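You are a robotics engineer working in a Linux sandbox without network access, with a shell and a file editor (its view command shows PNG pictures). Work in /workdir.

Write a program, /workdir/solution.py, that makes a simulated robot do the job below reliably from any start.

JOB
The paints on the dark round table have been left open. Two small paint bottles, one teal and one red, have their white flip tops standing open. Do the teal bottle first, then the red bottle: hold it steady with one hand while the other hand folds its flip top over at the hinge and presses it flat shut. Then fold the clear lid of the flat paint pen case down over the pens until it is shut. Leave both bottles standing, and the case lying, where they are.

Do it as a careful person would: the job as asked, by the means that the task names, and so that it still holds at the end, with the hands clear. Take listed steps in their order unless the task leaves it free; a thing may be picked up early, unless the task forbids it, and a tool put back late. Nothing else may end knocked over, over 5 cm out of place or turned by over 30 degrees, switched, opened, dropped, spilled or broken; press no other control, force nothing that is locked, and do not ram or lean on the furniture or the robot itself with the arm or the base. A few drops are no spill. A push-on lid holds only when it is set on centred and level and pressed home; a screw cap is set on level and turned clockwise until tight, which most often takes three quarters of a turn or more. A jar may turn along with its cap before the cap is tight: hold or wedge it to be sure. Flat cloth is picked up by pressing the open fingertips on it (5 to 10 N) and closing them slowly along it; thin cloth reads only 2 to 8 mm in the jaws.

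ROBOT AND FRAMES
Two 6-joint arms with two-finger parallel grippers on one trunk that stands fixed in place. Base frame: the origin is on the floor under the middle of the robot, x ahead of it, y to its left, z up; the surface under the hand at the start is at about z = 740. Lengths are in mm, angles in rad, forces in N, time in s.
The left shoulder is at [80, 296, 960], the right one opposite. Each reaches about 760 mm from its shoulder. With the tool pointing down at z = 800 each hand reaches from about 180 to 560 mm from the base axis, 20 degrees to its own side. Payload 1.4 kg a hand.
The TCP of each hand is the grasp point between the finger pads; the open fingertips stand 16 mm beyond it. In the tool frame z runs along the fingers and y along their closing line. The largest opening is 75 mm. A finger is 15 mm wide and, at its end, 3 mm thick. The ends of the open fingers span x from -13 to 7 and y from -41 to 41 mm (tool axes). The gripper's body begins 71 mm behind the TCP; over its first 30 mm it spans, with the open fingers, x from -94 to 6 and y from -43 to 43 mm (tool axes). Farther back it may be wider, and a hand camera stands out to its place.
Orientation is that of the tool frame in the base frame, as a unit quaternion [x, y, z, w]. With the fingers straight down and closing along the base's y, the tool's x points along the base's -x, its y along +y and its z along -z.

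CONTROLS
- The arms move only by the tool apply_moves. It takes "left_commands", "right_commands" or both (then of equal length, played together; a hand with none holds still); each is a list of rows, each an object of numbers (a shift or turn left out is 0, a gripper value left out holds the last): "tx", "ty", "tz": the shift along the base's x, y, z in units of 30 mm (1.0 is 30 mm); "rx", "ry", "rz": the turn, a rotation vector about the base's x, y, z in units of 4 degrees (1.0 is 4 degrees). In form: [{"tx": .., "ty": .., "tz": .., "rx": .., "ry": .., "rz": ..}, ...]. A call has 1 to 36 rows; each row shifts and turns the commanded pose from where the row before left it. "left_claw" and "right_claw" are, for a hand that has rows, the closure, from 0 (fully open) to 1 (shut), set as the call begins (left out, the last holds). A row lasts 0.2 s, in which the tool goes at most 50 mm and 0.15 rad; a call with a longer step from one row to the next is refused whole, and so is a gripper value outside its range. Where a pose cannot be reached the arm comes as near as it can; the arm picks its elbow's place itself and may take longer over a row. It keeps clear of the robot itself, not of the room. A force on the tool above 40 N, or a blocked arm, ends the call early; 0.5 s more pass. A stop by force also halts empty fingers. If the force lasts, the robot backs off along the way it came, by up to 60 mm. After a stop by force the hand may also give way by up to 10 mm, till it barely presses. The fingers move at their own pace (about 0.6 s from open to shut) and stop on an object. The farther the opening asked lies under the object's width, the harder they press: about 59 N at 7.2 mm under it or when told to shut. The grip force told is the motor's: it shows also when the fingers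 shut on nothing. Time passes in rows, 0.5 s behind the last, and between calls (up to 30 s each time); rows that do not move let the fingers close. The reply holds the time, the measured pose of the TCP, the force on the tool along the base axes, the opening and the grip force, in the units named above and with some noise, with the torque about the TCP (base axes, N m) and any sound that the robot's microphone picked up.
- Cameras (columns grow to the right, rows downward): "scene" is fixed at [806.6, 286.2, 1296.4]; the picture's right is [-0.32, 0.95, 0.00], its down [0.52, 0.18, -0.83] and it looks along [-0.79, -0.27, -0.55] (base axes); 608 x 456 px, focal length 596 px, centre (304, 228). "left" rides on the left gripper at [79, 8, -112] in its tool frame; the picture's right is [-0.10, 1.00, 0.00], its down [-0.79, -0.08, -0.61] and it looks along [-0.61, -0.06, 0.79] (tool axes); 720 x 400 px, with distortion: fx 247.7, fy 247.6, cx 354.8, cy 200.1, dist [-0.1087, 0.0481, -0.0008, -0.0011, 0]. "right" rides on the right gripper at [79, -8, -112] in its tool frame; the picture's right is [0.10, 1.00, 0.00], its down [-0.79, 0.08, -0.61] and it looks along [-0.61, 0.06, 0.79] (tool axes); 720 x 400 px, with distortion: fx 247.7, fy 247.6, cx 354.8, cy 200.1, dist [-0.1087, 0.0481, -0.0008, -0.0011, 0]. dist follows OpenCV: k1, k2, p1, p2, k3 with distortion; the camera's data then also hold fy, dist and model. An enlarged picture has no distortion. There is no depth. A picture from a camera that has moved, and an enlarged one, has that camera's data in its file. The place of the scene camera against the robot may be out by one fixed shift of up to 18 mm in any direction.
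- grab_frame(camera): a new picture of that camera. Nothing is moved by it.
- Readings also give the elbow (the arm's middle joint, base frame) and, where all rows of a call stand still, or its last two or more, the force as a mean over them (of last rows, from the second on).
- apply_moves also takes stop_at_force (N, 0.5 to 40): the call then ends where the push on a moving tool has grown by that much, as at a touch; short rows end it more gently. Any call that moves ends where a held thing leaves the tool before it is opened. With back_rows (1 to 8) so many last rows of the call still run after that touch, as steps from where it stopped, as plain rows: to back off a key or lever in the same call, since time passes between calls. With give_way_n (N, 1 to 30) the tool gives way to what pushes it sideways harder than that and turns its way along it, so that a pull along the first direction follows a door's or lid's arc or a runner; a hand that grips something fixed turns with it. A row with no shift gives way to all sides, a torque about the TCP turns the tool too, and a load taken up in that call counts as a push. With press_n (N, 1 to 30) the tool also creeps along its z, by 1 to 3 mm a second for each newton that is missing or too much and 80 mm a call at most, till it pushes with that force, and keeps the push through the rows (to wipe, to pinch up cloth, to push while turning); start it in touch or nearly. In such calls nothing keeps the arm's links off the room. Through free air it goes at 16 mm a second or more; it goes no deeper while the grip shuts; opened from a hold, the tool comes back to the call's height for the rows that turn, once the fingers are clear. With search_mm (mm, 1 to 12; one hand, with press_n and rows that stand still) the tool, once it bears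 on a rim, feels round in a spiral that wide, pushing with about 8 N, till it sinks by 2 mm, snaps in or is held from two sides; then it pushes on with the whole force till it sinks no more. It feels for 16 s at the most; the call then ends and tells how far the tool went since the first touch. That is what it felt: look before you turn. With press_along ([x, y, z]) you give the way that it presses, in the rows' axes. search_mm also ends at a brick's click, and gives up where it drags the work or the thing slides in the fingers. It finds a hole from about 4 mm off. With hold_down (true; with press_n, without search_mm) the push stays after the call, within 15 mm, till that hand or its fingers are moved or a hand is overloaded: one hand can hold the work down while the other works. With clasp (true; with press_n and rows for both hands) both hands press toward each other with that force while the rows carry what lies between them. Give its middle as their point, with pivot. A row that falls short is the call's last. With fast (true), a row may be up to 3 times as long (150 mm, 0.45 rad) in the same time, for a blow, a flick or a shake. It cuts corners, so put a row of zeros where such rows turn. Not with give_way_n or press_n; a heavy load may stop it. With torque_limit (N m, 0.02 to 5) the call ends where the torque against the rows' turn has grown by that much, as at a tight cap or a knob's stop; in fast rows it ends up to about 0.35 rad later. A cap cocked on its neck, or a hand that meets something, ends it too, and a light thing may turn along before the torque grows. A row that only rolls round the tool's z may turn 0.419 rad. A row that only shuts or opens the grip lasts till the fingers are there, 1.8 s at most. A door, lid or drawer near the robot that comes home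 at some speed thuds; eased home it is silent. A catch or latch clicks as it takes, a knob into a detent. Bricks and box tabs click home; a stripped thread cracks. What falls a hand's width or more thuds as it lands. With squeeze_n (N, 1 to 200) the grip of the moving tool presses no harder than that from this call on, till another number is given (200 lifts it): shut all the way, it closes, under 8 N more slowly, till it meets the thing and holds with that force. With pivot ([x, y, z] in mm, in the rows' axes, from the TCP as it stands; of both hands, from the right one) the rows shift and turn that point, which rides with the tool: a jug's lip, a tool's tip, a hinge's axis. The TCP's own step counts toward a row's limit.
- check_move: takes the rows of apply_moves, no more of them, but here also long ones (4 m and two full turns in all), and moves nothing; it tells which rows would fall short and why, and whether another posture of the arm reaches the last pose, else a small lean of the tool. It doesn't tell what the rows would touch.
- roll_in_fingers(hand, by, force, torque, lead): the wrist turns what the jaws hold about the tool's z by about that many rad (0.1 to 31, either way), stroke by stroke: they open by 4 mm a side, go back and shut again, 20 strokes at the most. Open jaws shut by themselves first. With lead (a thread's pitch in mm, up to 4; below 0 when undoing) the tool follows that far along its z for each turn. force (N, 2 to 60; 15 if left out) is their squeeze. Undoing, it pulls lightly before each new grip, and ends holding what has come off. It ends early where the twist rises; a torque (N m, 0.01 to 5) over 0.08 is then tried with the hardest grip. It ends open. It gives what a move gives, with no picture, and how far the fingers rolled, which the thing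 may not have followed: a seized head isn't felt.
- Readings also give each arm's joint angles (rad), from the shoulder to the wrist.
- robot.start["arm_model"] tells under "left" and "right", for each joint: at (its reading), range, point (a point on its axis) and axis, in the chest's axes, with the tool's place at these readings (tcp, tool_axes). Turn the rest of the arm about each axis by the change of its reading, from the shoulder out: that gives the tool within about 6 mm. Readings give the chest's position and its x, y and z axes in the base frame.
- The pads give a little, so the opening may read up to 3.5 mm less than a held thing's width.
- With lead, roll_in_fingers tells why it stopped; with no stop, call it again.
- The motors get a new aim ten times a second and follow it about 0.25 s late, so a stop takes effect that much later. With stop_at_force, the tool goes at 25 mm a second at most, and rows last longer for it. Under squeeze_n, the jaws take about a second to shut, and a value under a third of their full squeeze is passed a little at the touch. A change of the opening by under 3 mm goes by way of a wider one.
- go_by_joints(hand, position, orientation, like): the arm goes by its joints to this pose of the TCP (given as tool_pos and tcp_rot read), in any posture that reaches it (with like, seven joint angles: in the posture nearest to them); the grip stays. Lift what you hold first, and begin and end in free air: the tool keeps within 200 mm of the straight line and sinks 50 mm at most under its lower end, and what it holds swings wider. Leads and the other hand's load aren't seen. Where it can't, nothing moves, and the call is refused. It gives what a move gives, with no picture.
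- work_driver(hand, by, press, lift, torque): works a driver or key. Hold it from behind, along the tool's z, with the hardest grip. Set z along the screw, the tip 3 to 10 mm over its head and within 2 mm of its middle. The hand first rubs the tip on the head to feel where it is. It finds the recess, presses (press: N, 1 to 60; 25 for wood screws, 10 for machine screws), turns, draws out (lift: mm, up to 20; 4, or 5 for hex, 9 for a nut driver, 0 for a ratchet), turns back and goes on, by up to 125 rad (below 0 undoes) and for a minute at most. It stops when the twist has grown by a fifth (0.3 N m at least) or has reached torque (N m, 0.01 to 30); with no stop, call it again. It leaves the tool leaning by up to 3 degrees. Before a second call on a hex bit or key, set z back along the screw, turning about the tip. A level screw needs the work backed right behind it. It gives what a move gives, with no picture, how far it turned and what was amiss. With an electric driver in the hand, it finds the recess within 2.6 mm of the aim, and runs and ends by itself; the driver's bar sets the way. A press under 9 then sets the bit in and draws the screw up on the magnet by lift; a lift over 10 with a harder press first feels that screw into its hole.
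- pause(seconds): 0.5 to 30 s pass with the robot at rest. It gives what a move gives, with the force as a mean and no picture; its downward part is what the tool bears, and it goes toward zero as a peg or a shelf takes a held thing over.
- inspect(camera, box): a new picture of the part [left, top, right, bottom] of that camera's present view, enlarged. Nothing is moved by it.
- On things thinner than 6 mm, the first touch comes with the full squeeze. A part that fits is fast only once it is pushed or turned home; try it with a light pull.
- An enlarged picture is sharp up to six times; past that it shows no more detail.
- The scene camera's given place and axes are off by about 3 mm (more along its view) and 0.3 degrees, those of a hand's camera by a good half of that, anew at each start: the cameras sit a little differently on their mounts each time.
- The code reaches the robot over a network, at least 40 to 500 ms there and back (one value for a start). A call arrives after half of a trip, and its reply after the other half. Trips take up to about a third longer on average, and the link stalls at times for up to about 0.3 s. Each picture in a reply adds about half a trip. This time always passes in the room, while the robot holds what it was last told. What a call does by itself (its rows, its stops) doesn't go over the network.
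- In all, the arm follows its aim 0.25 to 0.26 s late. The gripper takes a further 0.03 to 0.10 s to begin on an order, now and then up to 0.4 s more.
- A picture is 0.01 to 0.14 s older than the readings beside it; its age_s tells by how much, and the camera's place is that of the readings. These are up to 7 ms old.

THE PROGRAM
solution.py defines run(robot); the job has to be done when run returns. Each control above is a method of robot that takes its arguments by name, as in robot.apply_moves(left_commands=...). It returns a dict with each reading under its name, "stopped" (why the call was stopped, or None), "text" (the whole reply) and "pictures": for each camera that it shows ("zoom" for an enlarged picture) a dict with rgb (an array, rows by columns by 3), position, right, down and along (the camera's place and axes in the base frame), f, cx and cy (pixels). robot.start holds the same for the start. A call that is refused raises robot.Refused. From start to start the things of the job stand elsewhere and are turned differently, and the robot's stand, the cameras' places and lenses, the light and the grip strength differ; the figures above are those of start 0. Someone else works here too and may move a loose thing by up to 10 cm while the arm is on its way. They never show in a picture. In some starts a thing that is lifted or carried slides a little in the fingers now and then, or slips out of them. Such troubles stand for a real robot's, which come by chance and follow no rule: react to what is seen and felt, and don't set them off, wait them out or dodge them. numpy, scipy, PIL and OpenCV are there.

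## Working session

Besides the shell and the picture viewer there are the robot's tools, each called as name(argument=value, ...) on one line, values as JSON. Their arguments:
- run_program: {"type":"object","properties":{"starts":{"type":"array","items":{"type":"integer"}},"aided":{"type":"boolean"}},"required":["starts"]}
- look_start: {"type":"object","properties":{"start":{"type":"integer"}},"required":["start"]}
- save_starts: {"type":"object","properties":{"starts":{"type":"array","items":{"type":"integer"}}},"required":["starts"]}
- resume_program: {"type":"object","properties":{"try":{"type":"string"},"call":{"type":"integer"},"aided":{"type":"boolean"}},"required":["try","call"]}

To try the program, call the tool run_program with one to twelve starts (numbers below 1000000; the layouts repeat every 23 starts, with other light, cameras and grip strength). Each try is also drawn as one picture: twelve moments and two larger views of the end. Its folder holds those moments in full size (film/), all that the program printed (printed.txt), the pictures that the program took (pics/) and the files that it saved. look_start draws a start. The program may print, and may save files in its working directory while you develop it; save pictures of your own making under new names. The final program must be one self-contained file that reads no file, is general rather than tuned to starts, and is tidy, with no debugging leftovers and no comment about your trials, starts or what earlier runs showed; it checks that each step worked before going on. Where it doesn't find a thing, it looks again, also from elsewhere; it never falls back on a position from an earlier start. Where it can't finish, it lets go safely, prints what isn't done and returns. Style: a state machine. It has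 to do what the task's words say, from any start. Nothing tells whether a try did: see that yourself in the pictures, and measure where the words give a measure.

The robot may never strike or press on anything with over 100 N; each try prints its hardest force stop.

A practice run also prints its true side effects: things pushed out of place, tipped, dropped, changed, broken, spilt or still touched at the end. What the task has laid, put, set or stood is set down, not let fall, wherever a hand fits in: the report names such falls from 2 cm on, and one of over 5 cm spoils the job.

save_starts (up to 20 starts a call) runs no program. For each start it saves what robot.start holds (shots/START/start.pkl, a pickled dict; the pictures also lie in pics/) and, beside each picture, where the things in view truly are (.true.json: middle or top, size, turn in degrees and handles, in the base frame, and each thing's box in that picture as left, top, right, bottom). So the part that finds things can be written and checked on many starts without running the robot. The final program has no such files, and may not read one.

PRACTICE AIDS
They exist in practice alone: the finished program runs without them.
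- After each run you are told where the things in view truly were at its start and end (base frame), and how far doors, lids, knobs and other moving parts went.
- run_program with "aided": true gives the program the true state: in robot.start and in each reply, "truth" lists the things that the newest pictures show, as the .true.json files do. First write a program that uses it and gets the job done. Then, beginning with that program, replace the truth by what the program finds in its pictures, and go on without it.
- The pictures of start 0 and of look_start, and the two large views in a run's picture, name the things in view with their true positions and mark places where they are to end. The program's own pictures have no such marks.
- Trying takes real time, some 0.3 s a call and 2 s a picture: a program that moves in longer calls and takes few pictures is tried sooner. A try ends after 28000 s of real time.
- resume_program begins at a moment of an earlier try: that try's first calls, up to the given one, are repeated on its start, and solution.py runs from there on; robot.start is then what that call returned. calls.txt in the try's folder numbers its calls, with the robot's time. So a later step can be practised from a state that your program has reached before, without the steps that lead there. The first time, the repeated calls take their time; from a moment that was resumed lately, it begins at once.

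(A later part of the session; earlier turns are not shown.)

```bash
cd /workdir; cat > lay.py <<'E'
import json,pickle,numpy as np,sys
def truth(s):
    out={}
    for c in ['scene','left','right']:
        for t in json.load(open(f'shots/{s}/pics/000_{c}.true.json'))['things']:
            out[(t['name'],tuple(t['centre']))]=t
    return list(out.values())
if __name__=='__main__':
  for s in range(40):
    T=truth(s); d=pickle.load(open(f'shots/{s}/start.pkl','rb'))
    print(s,'L',d['left_tool_pos'],'R',d['right_tool_pos'],'chest',d['chest position'],'scene',d['pictures']['scene']['position'])
    for t in T:
        if t['name'] in('paint bottle','paint pen case'): print('   ',t['name'],t['centre'],t['size'],t['yaw'],t['foot_top_z'])
        if 'pivot' in t: print('   ',t['name'],'piv',t['pivot'],'ax',t['axis'],t['now'],t['handles'])
E
python3 lay.py
```

```text
0 L [315.2, 236.2, 974.6] R [271.5, -21.2, 975.7] chest [-0.2, -0.1, 960.0] scene [ 806.6  286.2 1296.4]
    paint bottle [430.0, 150.0, 788.0] [33.0, 31.0, 97.0] 180.0 [740.0, 837.0]
    paint bottle flip top piv [430.0, 136.0, 838.0] ax [1.0, 0.0, 0.0] 110.0 [[430.0, 124.0, 864.0]]
    paint bottle [321.0, 9.0, 789.0] [33.0, 31.0, 97.0] -124.0 [740.0, 837.0]
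    paint bottle flip top piv [332.0, 1.0, 838.0] ax [0.55, 0.83, 0.0] 110.0 [[343.0, -6.0, 864.0]]
    paint pen case lid piv [311.0, 68.0, 756.0] ax [0.99, 0.15, 0.0] 119.9 [[317.0, 24.0, 833.0]]
    paint pen case [305.0, 110.0, 747.0] [170.0, 85.0, 15.0] -172.0 [740.0, 755.0]
1 L [266.5, 63.1, 975.4] R [323.9, -224.4, 974.9] chest [0.1, 0.0, 960.0] scene [ 708.3  255.1 1443.2]
    paint bottle [488.0, -57.0, 788.0] [33.0, 31.0, 97.0] -91.0 [740.0, 837.0]
    paint bottle flip top piv [501.0, -57.0, 838.0] ax [0.02, 1.0, 0.0] 110.0 [[514.0, -58.0, 864.0]]
    paint bottle [326.0, -161.0, 788.0] [33.0, 31.0, 97.0] -151.0 [740.0, 837.0]
    paint bottle flip top piv [332.0, -173.0, 838.0] ax [0.88, 0.48, 0.0] 110.0 [[338.0, -184.0, 864.0]]
    paint pen case lid piv [311.0, -32.0, 756.0] ax [0.99, 0.15, 0.0] 120.0 [[317.0, -76.0, 833.0]]
    paint pen case [305.0, 10.0, 747.0] [170.0, 85.0, 15.0] -172.0 [740.0, 755.0]
2 L [274.0, 442.3, 973.3] R [305.1, -133.3, 975.2] chest [0.2, 0.0, 960.0] scene [ 852.7   92.9 1438.7]
    paint bottle [430.0, 50.0, 788.0] [33.0, 31.0, 97.0] 180.0 [740.0, 837.0]
    paint bottle flip top piv [430.0, 36.0, 838.0] ax [1.0, 0.0, 0.0] 110.0 [[430.0, 24.0, 864.0]]
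    paint bottle [378.0, -138.0, 788.0] [33.0, 31.0, 97.0] 61.0 [740.0, 837.0]
    paint bottle flip top piv [366.0, -132.0, 838.0] ax [-0.49, -0.87, 0.0] 110.0 [[355.0, -126.0, 864.0]]
    paint pen case lid piv [311.0, -32.0, 756.0] ax [0.99, 0.15, 0.0] 120.0 [[317.0, -76.0, 833.0]]
    paint pen case [305.0, 10.0, 747.0] [170.0, 85.0, 15.0] -172.0 [740.0, 755.0]
3 L [255.4, 92.7, 1006.0] R [309.4, -127.8, 975.5] chest [-0.0, 0.0, 960.1] scene [ 602.2  369.6 1381.3]
    paint bottle [430.0, 50.0, 788.0] [33.0, 31.0, 97.0] 180.0 [740.0, 837.0]
    paint bottle flip top piv [430.0, 36.0, 838.0] ax [1.0, 0.0, 0.0] 110.0 [[430.0, 24.0, 864.0]]
    paint bottle [309.0, -120.0, 788.0] [33.0, 31.0, 97.0] -6.0 [740.0, 837.0]
    paint bottle flip top piv [310.0, -107.0, 838.0] ax [-0.99, 0.11, 0.0] 110.0 [[312.0, -94.0, 864.0]]
    paint pen case lid piv [311.0, -32.0, 756.0] ax [0.99, 0.15, 0.0] 120.0 [[317.0, -76.0, 833.0]]
    paint pen case [305.0, 10.0, 747.0] [170.0, 85.0, 15.0] -172.0 [740.0, 755.0]
4 L [273.0, 446.5, 973.1] R [292.4, -161.1, 975.1] chest [-0.1, 0.0, 960.0] scene [ 567.7  633.1 1417. ]
    paint bottle [430.0, 50.0, 788.0] [33.0, 31.0, 97.0] 180.0 [740.0, 837.0]
    paint bottle flip top piv [430.0, 36.0, 838.0] ax [1.0, 0.0, 0.0] 110.0 [[430.0, 24.0, 864.0]]
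    paint bottle [321.0, -119.0, 788.0] [33.0, 31.0, 97.0] 29.0 [740.0, 837.0]
    paint bottle flip top piv [314.0, -107.0, 838.0] ax [-0.88, -0.48, 0.0] 110.0 [[308.0, -96.0, 864.0]]
    paint pen case lid piv [311.0, -32.0, 756.0] ax [0.99, 0.15, 0.0] 120.0 [[317.0, -76.0, 833.0]]
    paint pen case [305.0, 10.0, 747.0] [170.0, 85.0, 15.0] -172.0 [740.0, 755.0]
5 L [244.6, 483.1, 973.2] R [307.7, -125.8, 1009.4] chest [0.0, 0.1, 960.0] scene [ 879.3  336.9 1337.9]
    paint bottle [401.0, 143.0, 788.0] [33.0, 31.0, 97.0] 179.0 [740.0, 837.0]
    paint bottle flip top piv [401.0, 129.0, 838.0] ax [1.0, -0.01, 0.0] 110.0 [[401.0, 117.0, 864.0]]
    paint bottle [327.0, -75.0, 788.0] [33.0, 31.0, 97.0] -87.0 [740.0, 837.0]
    paint bottle flip top piv [340.0, -74.0, 838.0] ax [-0.06, 1.0, 0.0] 110.0 [[353.0, -74.0, 864.0]]
    paint pen case lid piv [311.0, 18.0, 756.0] ax [0.99, 0.15, 0.0] 120.0 [[317.0, -26.0, 833.0]]
    paint pen case [305.0, 60.0, 747.0] [170.0, 85.0, 15.0] -172.0 [740.0, 755.0]
6 L [304.4, 133.8, 975.5] R [259.7, -85.6, 1011.9] chest [-0.1, -0.2, 960.1] scene [ 703.9 -193.3 1411.3]
    paint bottle [430.0, 100.0, 788.0] [33.0, 31.0, 97.0] 180.0 [740.0, 837.0]
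    paint bottle flip top piv [430.0, 86.0, 838.0] ax [1.0, 0.0, 0.0] 110.0 [[430.0, 74.0, 864.0]]
    paint bottle [387.0, -56.0, 788.0] [33.0, 31.0, 97.0] -126.0 [740.0, 837.0]
    paint bottle flip top piv [398.0, -64.0, 838.0] ax [0.59, 0.81, 0.0] 110.0 [[408.0, -72.0, 864.0]]
    paint pen case lid piv [311.0, 18.0, 756.0] ax [0.99, 0.15, 0.0] 120.0 [[317.0, -26.0, 833.0]]
    paint pen case [305.0, 60.0, 747.0] [170.0, 85.0, 15.0] -172.0 [740.0, 755.0]
7 L [299.5, 143.7, 975.6] R [296.6, -146.4, 974.7] chest [0.0, 0.2, 959.9] scene [ 796.2  254.9 1282.3]
    paint bottle [430.0, 100.0, 788.0] [33.0, 31.0, 97.0] 180.0 [740.0, 837.0]
    paint bottle flip top piv [430.0, 86.0, 838.0] ax [1.0, 0.0, 0.0] 110.0 [[430.0, 74.0, 864.0]]
    paint bottle [354.0, -116.0, 788.0] [33.0, 31.0, 97.0] -112.0 [740.0, 837.0]
    paint bottle flip top piv [366.0, -121.0, 838.0] ax [0.37, 0.93, 0.0] 110.0 [[378.0, -126.0, 864.0]]
    paint pen case lid piv [311.0, 18.0, 756.0] ax [0.99, 0.15, 0.0] 120.0 [[317.0, -26.0, 833.0]]
    paint pen case [305.0, 60.0, 747.0] [170.0, 85.0, 15.0] -172.0 [740.0, 755.0]
8 L [315.1, 106.8, 975.8] R [289.4, -165.2, 1025.9] chest [-0.2, -0.0, 960.2] scene [ 690.3  270.1 1408.6]
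    paint bottle [430.0, 100.0, 788.0] [33.0, 31.0, 97.0] 180.0 [740.0, 837.0]
    paint bottle flip top piv [430.0, 86.0, 838.0] ax [1.0, 0.0, 0.0] 110.0 [[430.0, 74.0, 864.0]]
    paint bottle [367.0, -152.0, 788.0] [33.0, 31.0, 97.0] 115.0 [740.0, 837.0]
    paint bottle flip top piv [355.0, -158.0, 838.0] ax [0.42, -0.91, 0.0] 110.0 [[343.0, -163.0, 864.0]]
    paint pen case lid piv [311.0, 18.0, 756.0] ax [0.99, 0.15, 0.0] 120.0 [[317.0, -26.0, 833.0]]
    paint pen case [305.0, 60.0, 747.0] [170.0, 85.0, 15.0] -172.0 [740.0, 755.0]
9 L [286.4, 168.6, 1012.7] R [306.5, -131.4, 975.4] chest [-0.2, -0.0, 960.0] scene [ 651.3  514.2 1761.7]
    paint bottle [430.0, 100.0, 788.0] [33.0, 31.0, 97.0] 180.0 [740.0, 837.0]
    paint bottle flip top piv [430.0, 86.0, 838.0] ax [1.0, 0.0, 0.0] 110.0 [[430.0, 74.0, 864.0]]
    paint bottle [312.0, -77.0, 788.0] [33.0, 31.0, 97.0] -117.0 [740.0, 837.0]
    paint bottle flip top piv [324.0, -83.0, 838.0] ax [0.45, 0.89, 0.0] 110.0 [[335.0, -89.0, 864.0]]
    paint pen case lid piv [311.0, 18.0, 756.0] ax [0.99, 0.15, 0.0] 120.0 [[317.0, -26.0, 833.0]]
    paint pen case [305.0, 60.0, 747.0] [170.0, 85.0, 15.0] -172.0 [740.0, 755.0]
10 L [334.7, 204.2, 974.3] R [266.9, -51.1, 1010.5] chest [0.1, 0.2, 960.1] scene [ 380.8 -539.3 1296.5]
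    paint bottle [430.0, 150.0, 788.0] [33.0, 31.0, 97.0] -180.0 [740.0, 837.0]
    paint bottle flip top piv [430.0, 136.0, 838.0] ax [1.0, 0.0, 0.0] 110.0 [[430.0, 124.0, 864.0]]
    paint bottle [353.0, -82.0, 788.0] [33.0, 31.0, 97.0] 71.0 [740.0, 837.0]
    paint bottle flip top piv [340.0, -78.0, 838.0] ax [-0.32, -0.95, 0.0] 110.0 [[328.0, -74.0, 864.0]]
    paint pen case lid piv [311.0, 68.0, 756.0] ax [0.99, 0.15, 0.0] 120.0 [[317.0, 24.0, 833.0]]
    paint pen case [305.0, 110.0, 747.0] [170.0, 85.0, 15.0] -172.0 [740.0, 755.0]
11 L [257.7, 465.8, 1026.3] R [307.6, -127.2, 975.4] chest [0.1, 0.2, 960.0] scene [ 701.1  520.7 1462.2]
    paint bottle [430.0, 100.0, 788.0] [33.0, 31.0, 97.0] 180.0 [740.0, 837.0]
    paint bottle flip top piv [430.0, 86.0, 838.0] ax [1.0, 0.0, 0.0] 110.0 [[430.0, 74.0, 864.0]]
    paint bottle [359.0, -111.0, 788.0] [33.0, 31.0, 97.0] -76.0 [740.0, 837.0]
    paint bottle flip top piv [372.0, -108.0, 838.0] ax [-0.25, 0.97, 0.0] 110.0 [[384.0, -105.0, 864.0]]
    paint pen case lid piv [311.0, 18.0, 756.0] ax [0.99, 0.15, 0.0] 120.0 [[317.0, -26.0, 833.0]]
    paint pen case [305.0, 60.0, 747.0] [170.0, 85.0, 15.0] -172.0 [740.0, 755.0]
12 L [331.2, 214.9, 974.9] R [267.8, -51.6, 976.5] chest [0.0, 0.1, 960.0] scene [ 757.3 -382.8 1722.9]
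    paint bottle [418.0, 149.0, 788.0] [33.0, 31.0, 97.0] 87.0 [740.0, 837.0]
    paint bottle flip top piv [405.0, 150.0, 838.0] ax [-0.05, -1.0, 0.0] 110.0 [[392.0, 150.0, 864.0]]
    paint bottle [368.0, -43.0, 788.0] [33.0, 31.0, 97.0] 106.0 [740.0, 837.0]
    paint bottle flip top piv [355.0, -47.0, 838.0] ax [0.28, -0.96, 0.0] 110.0 [[343.0, -50.0, 864.0]]
    paint pen case lid piv [311.0, 18.0, 756.0] ax [0.99, 0.15, 0.0] 120.0 [[317.0, -26.0, 833.0]]
    paint pen case [305.0, 60.0, 747.0] [170.0, 85.0, 15.0] -172.0 [740.0, 755.0]
13 L [287.7, 168.2, 995.3] R [304.4, -136.3, 1003.7] chest [0.2, -0.2, 960.1] scene [ 749.9   21.5 1416.7]
    paint bottle [430.0, 100.0, 788.0] [33.0, 31.0, 97.0] 180.0 [740.0, 837.0]
    paint bottle flip top piv [430.0, 86.0, 838.0] ax [1.0, 0.0, 0.0] 110.0 [[430.0, 74.0, 864.0]]
    paint bottle [320.0, -81.0, 788.0] [33.0, 31.0, 97.0] -75.0 [740.0, 837.0]
    paint bottle flip top piv [333.0, -78.0, 838.0] ax [-0.26, 0.97, 0.0] 110.0 [[345.0, -74.0, 864.0]]
    paint pen case lid piv [311.0, 18.0, 756.0] ax [0.99, 0.15, 0.0] 120.0 [[317.0, -26.0, 833.0]]
    paint pen case [305.0, 60.0, 747.0] [170.0, 85.0, 15.0] -172.0 [740.0, 755.0]
14 L [297.8, 141.4, 975.3] R [303.1, -140.7, 1009.1] chest [-0.0, -0.1, 960.0] scene [ 613.4 -370.2 1406.6]
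    paint bottle [430.0, 100.0, 788.0] [33.0, 31.0, 97.0] 180.0 [740.0, 837.0]
    paint bottle flip top piv [430.0, 86.0, 838.0] ax [1.0, 0.0, 0.0] 110.0 [[430.0, 74.0, 864.0]]
    paint bottle [345.0, -86.0, 788.0] [33.0, 31.0, 97.0] -142.0 [740.0, 837.0]
    paint bottle flip top piv [353.0, -97.0, 838.0] ax [0.78, 0.62, 0.0] 110.0 [[361.0, -107.0, 864.0]]
    paint pen case lid piv [311.0, 18.0, 756.0] ax [0.99, 0.15, 0.0] 120.0 [[317.0, -26.0, 833.0]]
    paint pen case [305.0, 60.0, 747.0] [170.0, 85.0, 15.0] -172.0 [740.0, 755.0]
15 L [276.8, 442.9, 1000.3] R [295.2, -155.9, 975.0] chest [0.1, -0.0, 960.1] scene [ 889.5  135.6 1396.2]
    paint bottle [430.0, 50.0, 788.0] [33.0, 31.0, 97.0] 180.0 [740.0, 837.0]
    paint bottle flip top piv [430.0, 36.0, 838.0] ax [1.0, 0.0, 0.0] 110.0 [[430.0, 24.0, 864.0]]
    paint bottle [376.0, -140.0, 788.0] [33.0, 31.0, 97.0] 120.0 [740.0, 837.0]
    paint bottle flip top piv [364.0, -147.0, 838.0] ax [0.5, -0.87, 0.0] 110.0 [[353.0, -153.0, 864.0]]
    paint pen case lid piv [311.0, -32.0, 756.0] ax [0.99, 0.15, 0.0] 120.0 [[317.0, -76.0, 833.0]]
    paint pen case [305.0, 10.0, 747.0] [170.0, 85.0, 15.0] -172.0 [740.0, 755.0]
16 L [310.1, 119.3, 975.8] R [339.6, -199.0, 975.3] chest [0.2, -0.0, 960.0] scene [ 929.6 -231.2 1707. ]
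    paint bottle [430.0, 50.0, 788.0] [33.0, 31.0, 97.0] 180.0 [740.0, 837.0]
    paint bottle flip top piv [430.0, 36.0, 838.0] ax [1.0, 0.0, 0.0] 110.0 [[430.0, 24.0, 864.0]]
    paint bottle [356.0, -84.0, 788.0] [33.0, 31.0, 97.0] -78.0 [740.0, 837.0]
    paint bottle flip top piv [369.0, -81.0, 838.0] ax [-0.22, 0.98, 0.0] 110.0 [[381.0, -79.0, 864.0]]
    paint pen case lid piv [311.0, -32.0, 756.0] ax [0.99, 0.15, 0.0] 120.0 [[317.0, -76.0, 833.0]]
    paint pen case [305.0, 10.0, 747.0] [170.0, 85.0, 15.0] -172.0 [740.0, 755.0]
17 L [253.4, 470.1, 1023.3] R [258.8, -84.3, 999.4] chest [0.0, -0.0, 960.0] scene [ 696.6  442.4 1538.2]
    paint bottle [430.0, 100.0, 788.0] [33.0, 31.0, 97.0] 180.0 [740.0, 837.0]
    paint bottle flip top piv [430.0, 86.0, 838.0] ax [1.0, 0.0, 0.0] 110.0 [[430.0, 74.0, 864.0]]
    paint bottle [312.0, -89.0, 788.0] [33.0, 31.0, 97.0] 62.0 [740.0, 837.0]
    paint bottle flip top piv [300.0, -83.0, 838.0] ax [-0.47, -0.89, 0.0] 110.0 [[289.0, -77.0, 864.0]]
    paint pen case lid piv [311.0, 18.0, 756.0] ax [0.99, 0.15, 0.0] 120.0 [[317.0, -26.0, 833.0]]
    paint pen case [305.0, 60.0, 747.0] [170.0, 85.0, 15.0] -172.0 [740.0, 755.0]
18 L [264.0, 461.8, 973.0] R [308.3, -127.6, 975.4] chest [-0.0, 0.1, 960.0] scene [ 634.6  583.4 1486.2]
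    paint bottle [430.0, 100.0, 788.0] [33.0, 31.0, 97.0] 180.0 [740.0, 837.0]
    paint bottle flip top piv [430.0, 86.0, 838.0] ax [1.0, 0.0, 0.0] 110.0 [[430.0, 74.0, 864.0]]
    paint bottle [362.0, -142.0, 788.0] [33.0, 31.0, 97.0] -3.0 [740.0, 837.0]
    paint bottle flip top piv [363.0, -129.0, 838.0] ax [-1.0, 0.05, 0.0] 110.0 [[363.0, -116.0, 864.0]]
    paint pen case lid piv [311.0, 18.0, 756.0] ax [0.99, 0.15, 0.0] 120.0 [[317.0, -26.0, 833.0]]
    paint pen case [305.0, 60.0, 747.0] [170.0, 85.0, 15.0] -172.0 [740.0, 755.0]
19 L [317.1, 99.9, 975.9] R [290.0, -162.9, 1013.0] chest [0.0, 0.0, 960.0] scene [ 671.8 -508.2 1769.7]
    paint bottle [430.0, 50.0, 788.0] [33.0, 31.0, 97.0] 180.0 [740.0, 837.0]
    paint bottle flip top piv [430.0, 36.0, 838.0] ax [1.0, 0.0, 0.0] 110.0 [[430.0, 24.0, 864.0]]
    paint bottle [381.0, -151.0, 788.0] [33.0, 31.0, 97.0] 154.0 [740.0, 837.0]
    paint bottle flip top piv [375.0, -163.0, 838.0] ax [0.9, -0.44, 0.0] 110.0 [[370.0, -175.0, 864.0]]
    paint pen case lid piv [311.0, -32.0, 756.0] ax [0.99, 0.15, 0.0] 120.0 [[317.0, -76.0, 833.0]]
    paint pen case [305.0, 10.0, 747.0] [170.0, 85.0, 15.0] -172.0 [740.0, 755.0]
20 L [225.4, 499.4, 1006.5] R [260.5, -81.4, 999.8] chest [-0.0, 0.1, 959.9] scene [ 699.1  515.7 1486.3]
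    paint bottle [404.0, 197.0, 788.0] [33.0, 31.0, 97.0] 11.0 [740.0, 837.0]
    paint bottle flip top piv [401.0, 210.0, 838.0] ax [-0.98, -0.2, 0.0] 110.0 [[399.0, 222.0, 864.0]]
    paint bottle [362.0, -70.0, 788.0] [33.0, 31.0, 97.0] 73.0 [740.0, 837.0]
    paint bottle flip top piv [349.0, -66.0, 838.0] ax [-0.29, -0.96, 0.0] 110.0 [[337.0, -62.0, 864.0]]
    paint pen case lid piv [311.0, 68.0, 756.0] ax [0.99, 0.15, 0.0] 120.0 [[317.0, 24.0, 833.0]]
    paint pen case [305.0, 110.0, 747.0] [170.0, 85.0, 15.0] -172.0 [740.0, 755.0]
21 L [319.6, 103.1, 975.7] R [328.6, -217.6, 975.3] chest [0.1, 0.2, 960.1] scene [ 762.3 -239.3 1372.6]
    paint bottle [430.0, 50.0, 788.0] [33.0, 31.0, 97.0] 180.0 [740.0, 837.0]
    paint bottle flip top piv [430.0, 36.0, 838.0] ax [1.0, 0.0, 0.0] 110.0 [[430.0, 24.0, 864.0]]
    paint bottle [325.0, -132.0, 788.0] [33.0, 31.0, 97.0] 40.0 [740.0, 837.0]
    paint bottle flip top piv [316.0, -122.0, 838.0] ax [-0.76, -0.65, 0.0] 110.0 [[308.0, -112.0, 864.0]]
    paint pen case lid piv [311.0, -32.0, 756.0] ax [0.99, 0.15, 0.0] 120.0 [[317.0, -76.0, 833.0]]
    paint pen case [305.0, 10.0, 747.0] [170.0, 85.0, 15.0] -172.0 [740.0, 755.0]
22 L [282.6, 434.6, 1010.7] R [298.4, -148.3, 975.0] chest [0.0, -0.1, 959.9] scene [ 933.8   46.3 1337.1]
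    paint bottle [430.0, 50.0, 788.0] [33.0, 31.0, 97.0] 180.0 [740.0, 837.0]
    paint bottle flip top piv [430.0, 36.0, 838.0] ax [1.0, 0.0, 0.0] 110.0 [[430.0, 24.0, 864.0]]
    paint bottle [358.0, -180.0, 788.0] [33.0, 31.0, 97.0] 72.0 [740.0, 837.0]
    paint bottle flip top piv [345.0, -176.0, 838.0] ax [-0.32, -0.95, 0.0] 110.0 [[333.0, -172.0, 864.0]]
    paint pen case lid piv [311.0, -32.0, 756.0] ax [0.99, 0.15, 0.0] 120.0 [[317.0, -76.0, 833.0]]
    paint pen case [305.0, 10.0, 747.0] [170.0, 85.0, 15.0] -172.0 [740.0, 755.0]
23 L [285.1, 172.2, 1014.4] R [266.8, -54.2, 975.7] chest [-0.2, 0.1, 959.8] scene [ 816.1  271.4 1272.3]
    paint bottle [430.0, 150.0, 788.0] [33.0, 31.0, 97.0] 180.0 [740.0, 837.0]
    paint bottle flip top piv [430.0, 136.0, 838.0] ax [1.0, 0.0, 0.0] 110.0 [[430.0, 124.0, 864.0]]
    paint bottle [321.0, 9.0, 789.0] [33.0, 31.0, 97.0] -124.0 [740.0, 837.0]
    paint bottle flip top piv [332.0, 1.0, 838.0] ax [0.55, 0.83, 0.0] 110.0 [[343.0, -6.0, 864.0]]
    paint pen case lid piv [311.0, 68.0, 756.0] ax [0.99, 0.15, 0.0] 119.9 [[317.0, 24.0, 833.0]]
    paint pen case [305.0, 110.0, 747.0] [170.0, 85.0, 15.0] -172.0 [740.0, 755.0]
24 L [269.4, 47.9, 1007.5] R [316.4, -234.9, 1017.8] chest [-0.1, 0.2, 960.0] scene [1199.2   49.3 1501. ]
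    paint bottle [488.0, -57.0, 788.0] [33.0, 31.0, 97.0] -91.0 [740.0, 837.0]
    paint bottle flip top piv [501.0, -57.0, 838.0] ax [0.02, 1.0, 0.0] 110.0 [[514.0, -58.0, 864.0]]
    paint bottle [326.0, -161.0, 788.0] [33.0, 31.0, 97.0] -151.0 [740.0, 837.0]
    paint bottle flip top piv [332.0, -173.0, 838.0] ax [0.88, 0.48, 0.0] 110.0 [[338.0, -184.0, 864.0]]
    paint pen case lid piv [311.0, -32.0, 756.0] ax [0.99, 0.15, 0.0] 120.0 [[317.0, -76.0, 833.0]]
    paint pen case [305.0, 10.0, 747.0] [170.0, 85.0, 15.0] -172.0 [740.0, 755.0]
25 L [314.5, 112.4, 975.8] R [293.9, -157.8, 975.1] chest [0.1, 0.0, 960.2] scene [ 809.7    2.5 1334.9]
    paint bottle [430.0, 50.0, 788.0] [33.0, 31.0, 97.0] 180.0 [740.0, 837.0]
    paint bottle flip top piv [430.0, 36.0, 838.0] ax [1.0, 0.0, 0.0] 110.0 [[430.0, 24.0, 864.0]]
    paint bottle [378.0, -138.0, 788.0] [33.0, 31.0, 97.0] 61.0 [740.0, 837.0]
    paint bottle flip top piv [366.0, -132.0, 838.0] ax [-0.49, -0.87, 0.0] 110.0 [[355.0, -126.0, 864.0]]
    paint pen case lid piv [311.0, -32.0, 756.0] ax [0.99, 0.15, 0.0] 120.0 [[317.0, -76.0, 833.0]]
    paint pen case [305.0, 10.0, 747.0] [170.0, 85.0, 15.0] -172.0 [740.0, 755.0]
26 L [252.3, 101.8, 1018.2] R [309.8, -127.6, 975.7] chest [0.1, 0.1, 960.0] scene [ 508.3  488.8 1323.6]
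    paint bottle [430.0, 50.0, 788.0] [33.0, 31.0, 97.0] 180.0 [740.0, 837.0]
    paint bottle flip top piv [430.0, 36.0, 838.0] ax [1.0, 0.0, 0.0] 110.0 [[430.0, 24.0, 864.0]]
    paint bottle [309.0, -120.0, 788.0] [33.0, 31.0, 97.0] -6.0 [740.0, 837.0]
    paint bottle flip top piv [310.0, -107.0, 838.0] ax [-0.99, 0.11, 0.0] 110.0 [[312.0, -94.0, 864.0]]
    paint pen case lid piv [311.0, -32.0, 756.0] ax [0.99, 0.15, 0.0] 120.0 [[317.0, -76.0, 833.0]]
    paint pen case [305.0, 10.0, 747.0] [170.0, 85.0, 15.0] -172.0 [740.0, 755.0]
27 L [312.2, 114.8, 975.9] R [294.9, -156.8, 974.8] chest [-0.1, 0.1, 959.9] scene [ 722.5   99.2 1424.4]
    paint bottle [430.0, 50.0, 788.0] [33.0, 31.0, 97.0] 180.0 [740.0, 837.0]
    paint bottle flip top piv [430.0, 36.0, 838.0] ax [1.0, 0.0, 0.0] 110.0 [[430.0, 24.0, 864.0]]
    paint bottle [321.0, -119.0, 788.0] [33.0, 31.0, 97.0] 29.0 [740.0, 837.0]
    paint bottle flip top piv [314.0, -107.0, 838.0] ax [-0.88, -0.48, 0.0] 110.0 [[308.0, -96.0, 864.0]]
    paint pen case lid piv [311.0, -32.0, 756.0] ax [0.99, 0.15, 0.0] 120.0 [[317.0, -76.0, 833.0]]
    paint pen case [305.0, 10.0, 747.0] [170.0, 85.0, 15.0] -172.0 [740.0, 755.0]
28 L [244.8, 483.1, 973.5] R [315.3, -109.7, 975.4] chest [0.2, -0.1, 960.2] scene [ 600.7  499.8 1559.8]
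    paint bottle [401.0, 143.0, 788.0] [33.0, 31.0, 97.0] 179.0 [740.0, 837.0]
    paint bottle flip top piv [401.0, 129.0, 838.0] ax [1.0, -0.01, 0.0] 110.0 [[401.0, 117.0, 864.0]]
    paint bottle [327.0, -75.0, 788.0] [33.0, 31.0, 97.0] -87.0 [740.0, 837.0]
    paint bottle flip top piv [340.0, -74.0, 838.0] ax [-0.06, 1.0, 0.0] 110.0 [[353.0, -74.0, 864.0]]
    paint pen case lid piv [311.0, 18.0, 756.0] ax [0.99, 0.15, 0.0] 120.0 [[317.0, -26.0, 833.0]]
    paint pen case [305.0, 60.0, 747.0] [170.0, 85.0, 15.0] -172.0 [740.0, 755.0]
29 L [330.9, 214.6, 974.9] R [264.7, -68.2, 975.5] chest [0.0, 0.1, 959.8] scene [ 789.8   40.8 1359.8]
    paint bottle [430.0, 100.0, 788.0] [33.0, 31.0, 97.0] -180.0 [740.0, 837.0]
    paint bottle flip top piv [430.0, 86.0, 838.0] ax [1.0, 0.0, 0.0] 110.0 [[430.0, 74.0, 864.0]]
    paint bottle [387.0, -56.0, 788.0] [33.0, 31.0, 97.0] -126.0 [740.0, 837.0]
    paint bottle flip top piv [398.0, -64.0, 838.0] ax [0.59, 0.81, 0.0] 110.0 [[408.0, -71.0, 864.0]]
    paint pen case lid piv [311.0, 18.0, 756.0] ax [0.99, 0.15, 0.0] 120.0 [[317.0, -26.0, 833.0]]
    paint pen case [305.0, 60.0, 747.0] [170.0, 85.0, 15.0] -172.0 [740.0, 755.0]
30 L [305.8, 131.0, 975.4] R [308.7, -119.1, 975.0] chest [-0.0, -0.3, 960.0] scene [ 764.5  227.4 1347.3]
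    paint bottle [430.0, 100.0, 788.0] [33.0, 31.0, 97.0] 180.0 [740.0, 837.0]
    paint bottle flip top piv [430.0, 86.0, 838.0] ax [1.0, 0.0, 0.0] 110.0 [[430.0, 74.0, 864.0]]
    paint bottle [354.0, -116.0, 788.0] [33.0, 31.0, 97.0] -112.0 [740.0, 837.0]
    paint bottle flip top piv [366.0, -121.0, 838.0] ax [0.37, 0.93, 0.0] 110.0 [[378.0, -126.0, 864.0]]
    paint pen case lid piv [311.0, 18.0, 756.0] ax [0.99, 0.15, 0.0] 120.0 [[317.0, -26.0, 833.0]]
    paint pen case [305.0, 60.0, 747.0] [170.0, 85.0, 15.0] -172.0 [740.0, 755.0]
31 L [300.6, 142.5, 1012.4] R [292.2, -160.3, 974.7] chest [0.1, 0.1, 959.9] scene [ 759.   201.6 1372.4]
    paint bottle [430.0, 100.0, 788.0] [33.0, 31.0, 97.0] 180.0 [740.0, 837.0]
    paint bottle flip top piv [430.0, 86.0, 838.0] ax [1.0, 0.0, 0.0] 110.0 [[430.0, 74.0, 864.0]]
    paint bottle [367.0, -152.0, 788.0] [33.0, 31.0, 97.0] 115.0 [740.0, 837.0]
    paint bottle flip top piv [355.0, -158.0, 838.0] ax [0.42, -0.91, 0.0] 110.0 [[343.0, -163.0, 864.0]]
    paint pen case lid piv [311.0, 18.0, 756.0] ax [0.99, 0.15, 0.0] 120.0 [[317.0, -26.0, 833.0]]
    paint pen case [305.0, 60.0, 747.0] [170.0, 85.0, 15.0] -172.0 [740.0, 755.0]
32 L [291.6, 159.7, 974.2] R [313.9, -116.7, 975.6] chest [-0.0, 0.2, 960.0] scene [ 798.6    7.8 1356.7]
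    paint bottle [430.0, 100.0, 788.0] [33.0, 31.0, 97.0] 180.0 [740.0, 837.0]
    paint bottle flip top piv [430.0, 86.0, 838.0] ax [1.0, 0.0, 0.0] 110.0 [[430.0, 74.0, 864.0]]
    paint bottle [312.0, -77.0, 788.0] [33.0, 31.0, 97.0] -117.0 [740.0, 837.0]
    paint bottle flip top piv [324.0, -83.0, 838.0] ax [0.45, 0.89, 0.0] 110.0 [[335.0, -89.0, 864.0]]
    paint pen case lid piv [311.0, 18.0, 756.0] ax [0.99, 0.15, 0.0] 120.0 [[317.0, -26.0, 833.0]]
    paint pen case [305.0, 60.0, 747.0] [170.0, 85.0, 15.0] -172.0 [740.0, 755.0]
33 L [238.0, 488.0, 973.1] R [316.4, -109.2, 975.2] chest [0.0, 0.0, 960.1] scene [ 576.   646.7 1501.9]
    paint bottle [430.0, 150.0, 788.0] [33.0, 31.0, 97.0] 180.0 [740.0, 837.0]
    paint bottle flip top piv [430.0, 136.0, 838.0] ax [1.0, 0.0, 0.0] 110.0 [[430.0, 124.0, 864.0]]
    paint bottle [353.0, -82.0, 788.0] [33.0, 31.0, 97.0] 71.0 [740.0, 837.0]
    paint bottle flip top piv [340.0, -78.0, 838.0] ax [-0.32, -0.95, 0.0] 110.0 [[328.0, -74.0, 864.0]]
    paint pen case lid piv [311.0, 68.0, 756.0] ax [0.99, 0.15, 0.0] 120.0 [[317.0, 24.0, 833.0]]
    paint pen case [305.0, 110.0, 747.0] [170.0, 85.0, 15.0] -172.0 [740.0, 755.0]
34 L [306.2, 130.2, 1001.2] R [307.7, -124.7, 975.0] chest [0.0, 0.0, 960.1] scene [ 672.4 -340.4 1372.1]
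    paint bottle [430.0, 100.0, 788.0] [33.0, 31.0, 97.0] 180.0 [740.0, 837.0]
    paint bottle flip top piv [430.0, 86.0, 838.0] ax [1.0, 0.0, 0.0] 110.0 [[430.0, 74.0, 864.0]]
    paint bottle [359.0, -111.0, 788.0] [33.0, 31.0, 97.0] -76.0 [740.0, 837.0]
    paint bottle flip top piv [372.0, -108.0, 838.0] ax [-0.25, 0.97, 0.0] 110.0 [[384.0, -105.0, 864.0]]
    paint pen case lid piv [311.0, 18.0, 756.0] ax [0.99, 0.15, 0.0] 120.0 [[317.0, -26.0, 833.0]]
    paint pen case [305.0, 60.0, 747.0] [170.0, 85.0, 15.0] -172.0 [740.0, 755.0]
35 L [238.5, 488.8, 973.6] R [262.7, -72.5, 976.8] chest [-0.2, -0.3, 960.0] scene [ 815.1  715.8 1740.1]
    paint bottle [418.0, 149.0, 788.0] [33.0, 31.0, 97.0] 87.0 [740.0, 837.0]
    paint bottle flip top piv [405.0, 150.0, 838.0] ax [-0.05, -1.0, 0.0] 110.0 [[392.0, 150.0, 864.0]]
    paint bottle [368.0, -43.0, 788.0] [33.0, 31.0, 97.0] 106.0 [740.0, 837.0]
    paint bottle flip top piv [355.0, -47.0, 838.0] ax [0.28, -0.96, 0.0] 110.0 [[343.0, -50.0, 864.0]]
    paint pen case lid piv [311.0, 18.0, 756.0] ax [0.99, 0.15, 0.0] 120.0 [[317.0, -26.0, 833.0]]
    paint pen case [305.0, 60.0, 747.0] [170.0, 85.0, 15.0] -172.0 [740.0, 755.0]
36 L [251.8, 471.1, 1018.9] R [320.3, -92.2, 975.4] chest [-0.2, -0.0, 960.0] scene [ 814.1  615.4 1830.1]
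    paint bottle [430.0, 100.0, 788.0] [33.0, 31.0, 97.0] -180.0 [740.0, 837.0]
    paint bottle flip top piv [430.0, 86.0, 838.0] ax [1.0, 0.0, 0.0] 110.0 [[430.0, 74.0, 864.0]]
    paint bottle [320.0, -81.0, 788.0] [33.0, 31.0, 97.0] -75.0 [740.0, 837.0]
    paint bottle flip top piv [333.0, -78.0, 838.0] ax [-0.26, 0.97, 0.0] 110.0 [[345.0, -74.0, 864.0]]
    paint pen case lid piv [311.0, 18.0, 756.0] ax [0.99, 0.15, 0.0] 120.0 [[317.0, -26.0, 833.0]]
    paint pen case [305.0, 60.0, 747.0] [170.0, 85.0, 15.0] -172.0 [740.0, 755.0]
37 L [302.8, 132.5, 1007.1] R [314.9, -106.2, 975.4] chest [-0.2, 0.1, 960.1] scene [ 613.1  436.1 1344.6]
    paint bottle [430.0, 100.0, 788.0] [33.0, 31.0, 97.0] -180.0 [740.0, 837.0]
    paint bottle flip top piv [430.0, 86.0, 838.0] ax [1.0, 0.0, 0.0] 110.0 [[430.0, 74.0, 864.0]]
    paint bottle [345.0, -86.0, 788.0] [33.0, 31.0, 97.0] -142.0 [740.0, 837.0]
    paint bottle flip top piv [353.0, -97.0, 838.0] ax [0.78, 0.62, 0.0] 110.0 [[361.0, -106.0, 864.0]]
    paint pen case lid piv [311.0, 18.0, 756.0] ax [0.99, 0.15, 0.0] 120.0 [[317.0, -26.0, 833.0]]
    paint pen case [305.0, 60.0, 747.0] [170.0, 85.0, 15.0] -172.0 [740.0, 755.0]
38 L [320.6, 99.7, 975.4] R [340.6, -198.3, 975.1] chest [0.0, -0.1, 959.9] scene [1130.2  -81.3 1498.4]
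    paint bottle [430.0, 50.0, 788.0] [33.0, 31.0, 97.0] 180.0 [740.0, 837.0]
    paint bottle flip top piv [430.0, 36.0, 838.0] ax [1.0, 0.0, 0.0] 110.0 [[430.0, 24.0, 864.0]]
    paint bottle [376.0, -140.0, 788.0] [33.0, 31.0, 97.0] 120.0 [740.0, 837.0]
    paint bottle flip top piv [364.0, -147.0, 838.0] ax [0.5, -0.87, 0.0] 110.0 [[353.0, -153.0, 864.0]]
    paint pen case lid piv [311.0, -32.0, 756.0] ax [0.99, 0.15, 0.0] 120.0 [[317.0, -76.0, 833.0]]
    paint pen case [305.0, 10.0, 747.0] [170.0, 85.0, 15.0] -172.0 [740.0, 755.0]
39 L [267.2, 453.1, 972.6] R [337.6, -202.8, 975.4] chest [-0.1, -0.1, 959.9] scene [ 856.   201.5 1421.5]
    paint bottle [430.0, 50.0, 788.0] [33.0, 31.0, 97.0] 180.0 [740.0, 837.0]
    paint bottle flip top piv [430.0, 36.0, 838.0] ax [1.0, 0.0, 0.0] 110.0 [[430.0, 24.0, 864.0]]
    paint bottle [356.0, -84.0, 788.0] [33.0, 31.0, 97.0] -78.0 [740.0, 837.0]
    paint bottle flip top piv [369.0, -81.0, 838.0] ax [-0.22, 0.98, 0.0] 110.0 [[381.0, -79.0, 864.0]]
    paint pen case lid piv [311.0, -32.0, 756.0] ax [0.99, 0.15, 0.0] 120.0 [[317.0, -76.0, 833.0]]
    paint pen case [305.0, 10.0, 747.0] [170.0, 85.0, 15.0] -172.0 [740.0, 755.0]
```

```bash
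cd /workdir; cat > mont.py <<'E'
import pickle,numpy as np,cv2,sys
def mont(ss,name):
    rows=[]
    for s in ss:
        d=pickle.load(open(f'shots/{s}/start.pkl','rb'))['pictures']
        a=cv2.resize(d['scene']['rgb'],(533,400))
        r=np.hstack([a,d['left']['rgb'],d['right']['rgb']]).copy()
        cv2.putText(r,str(s),(5,25),0,0.9,(255,255,0),2)
        rows.append(r)
    cv2.imwrite(name,np.vstack(rows)[:,:,::-1])
mont([1,2,3,4],'m1.png');mont([5,10,12,20],'m2.png')
E
python3 mont.py
```

```text
(no output)
```

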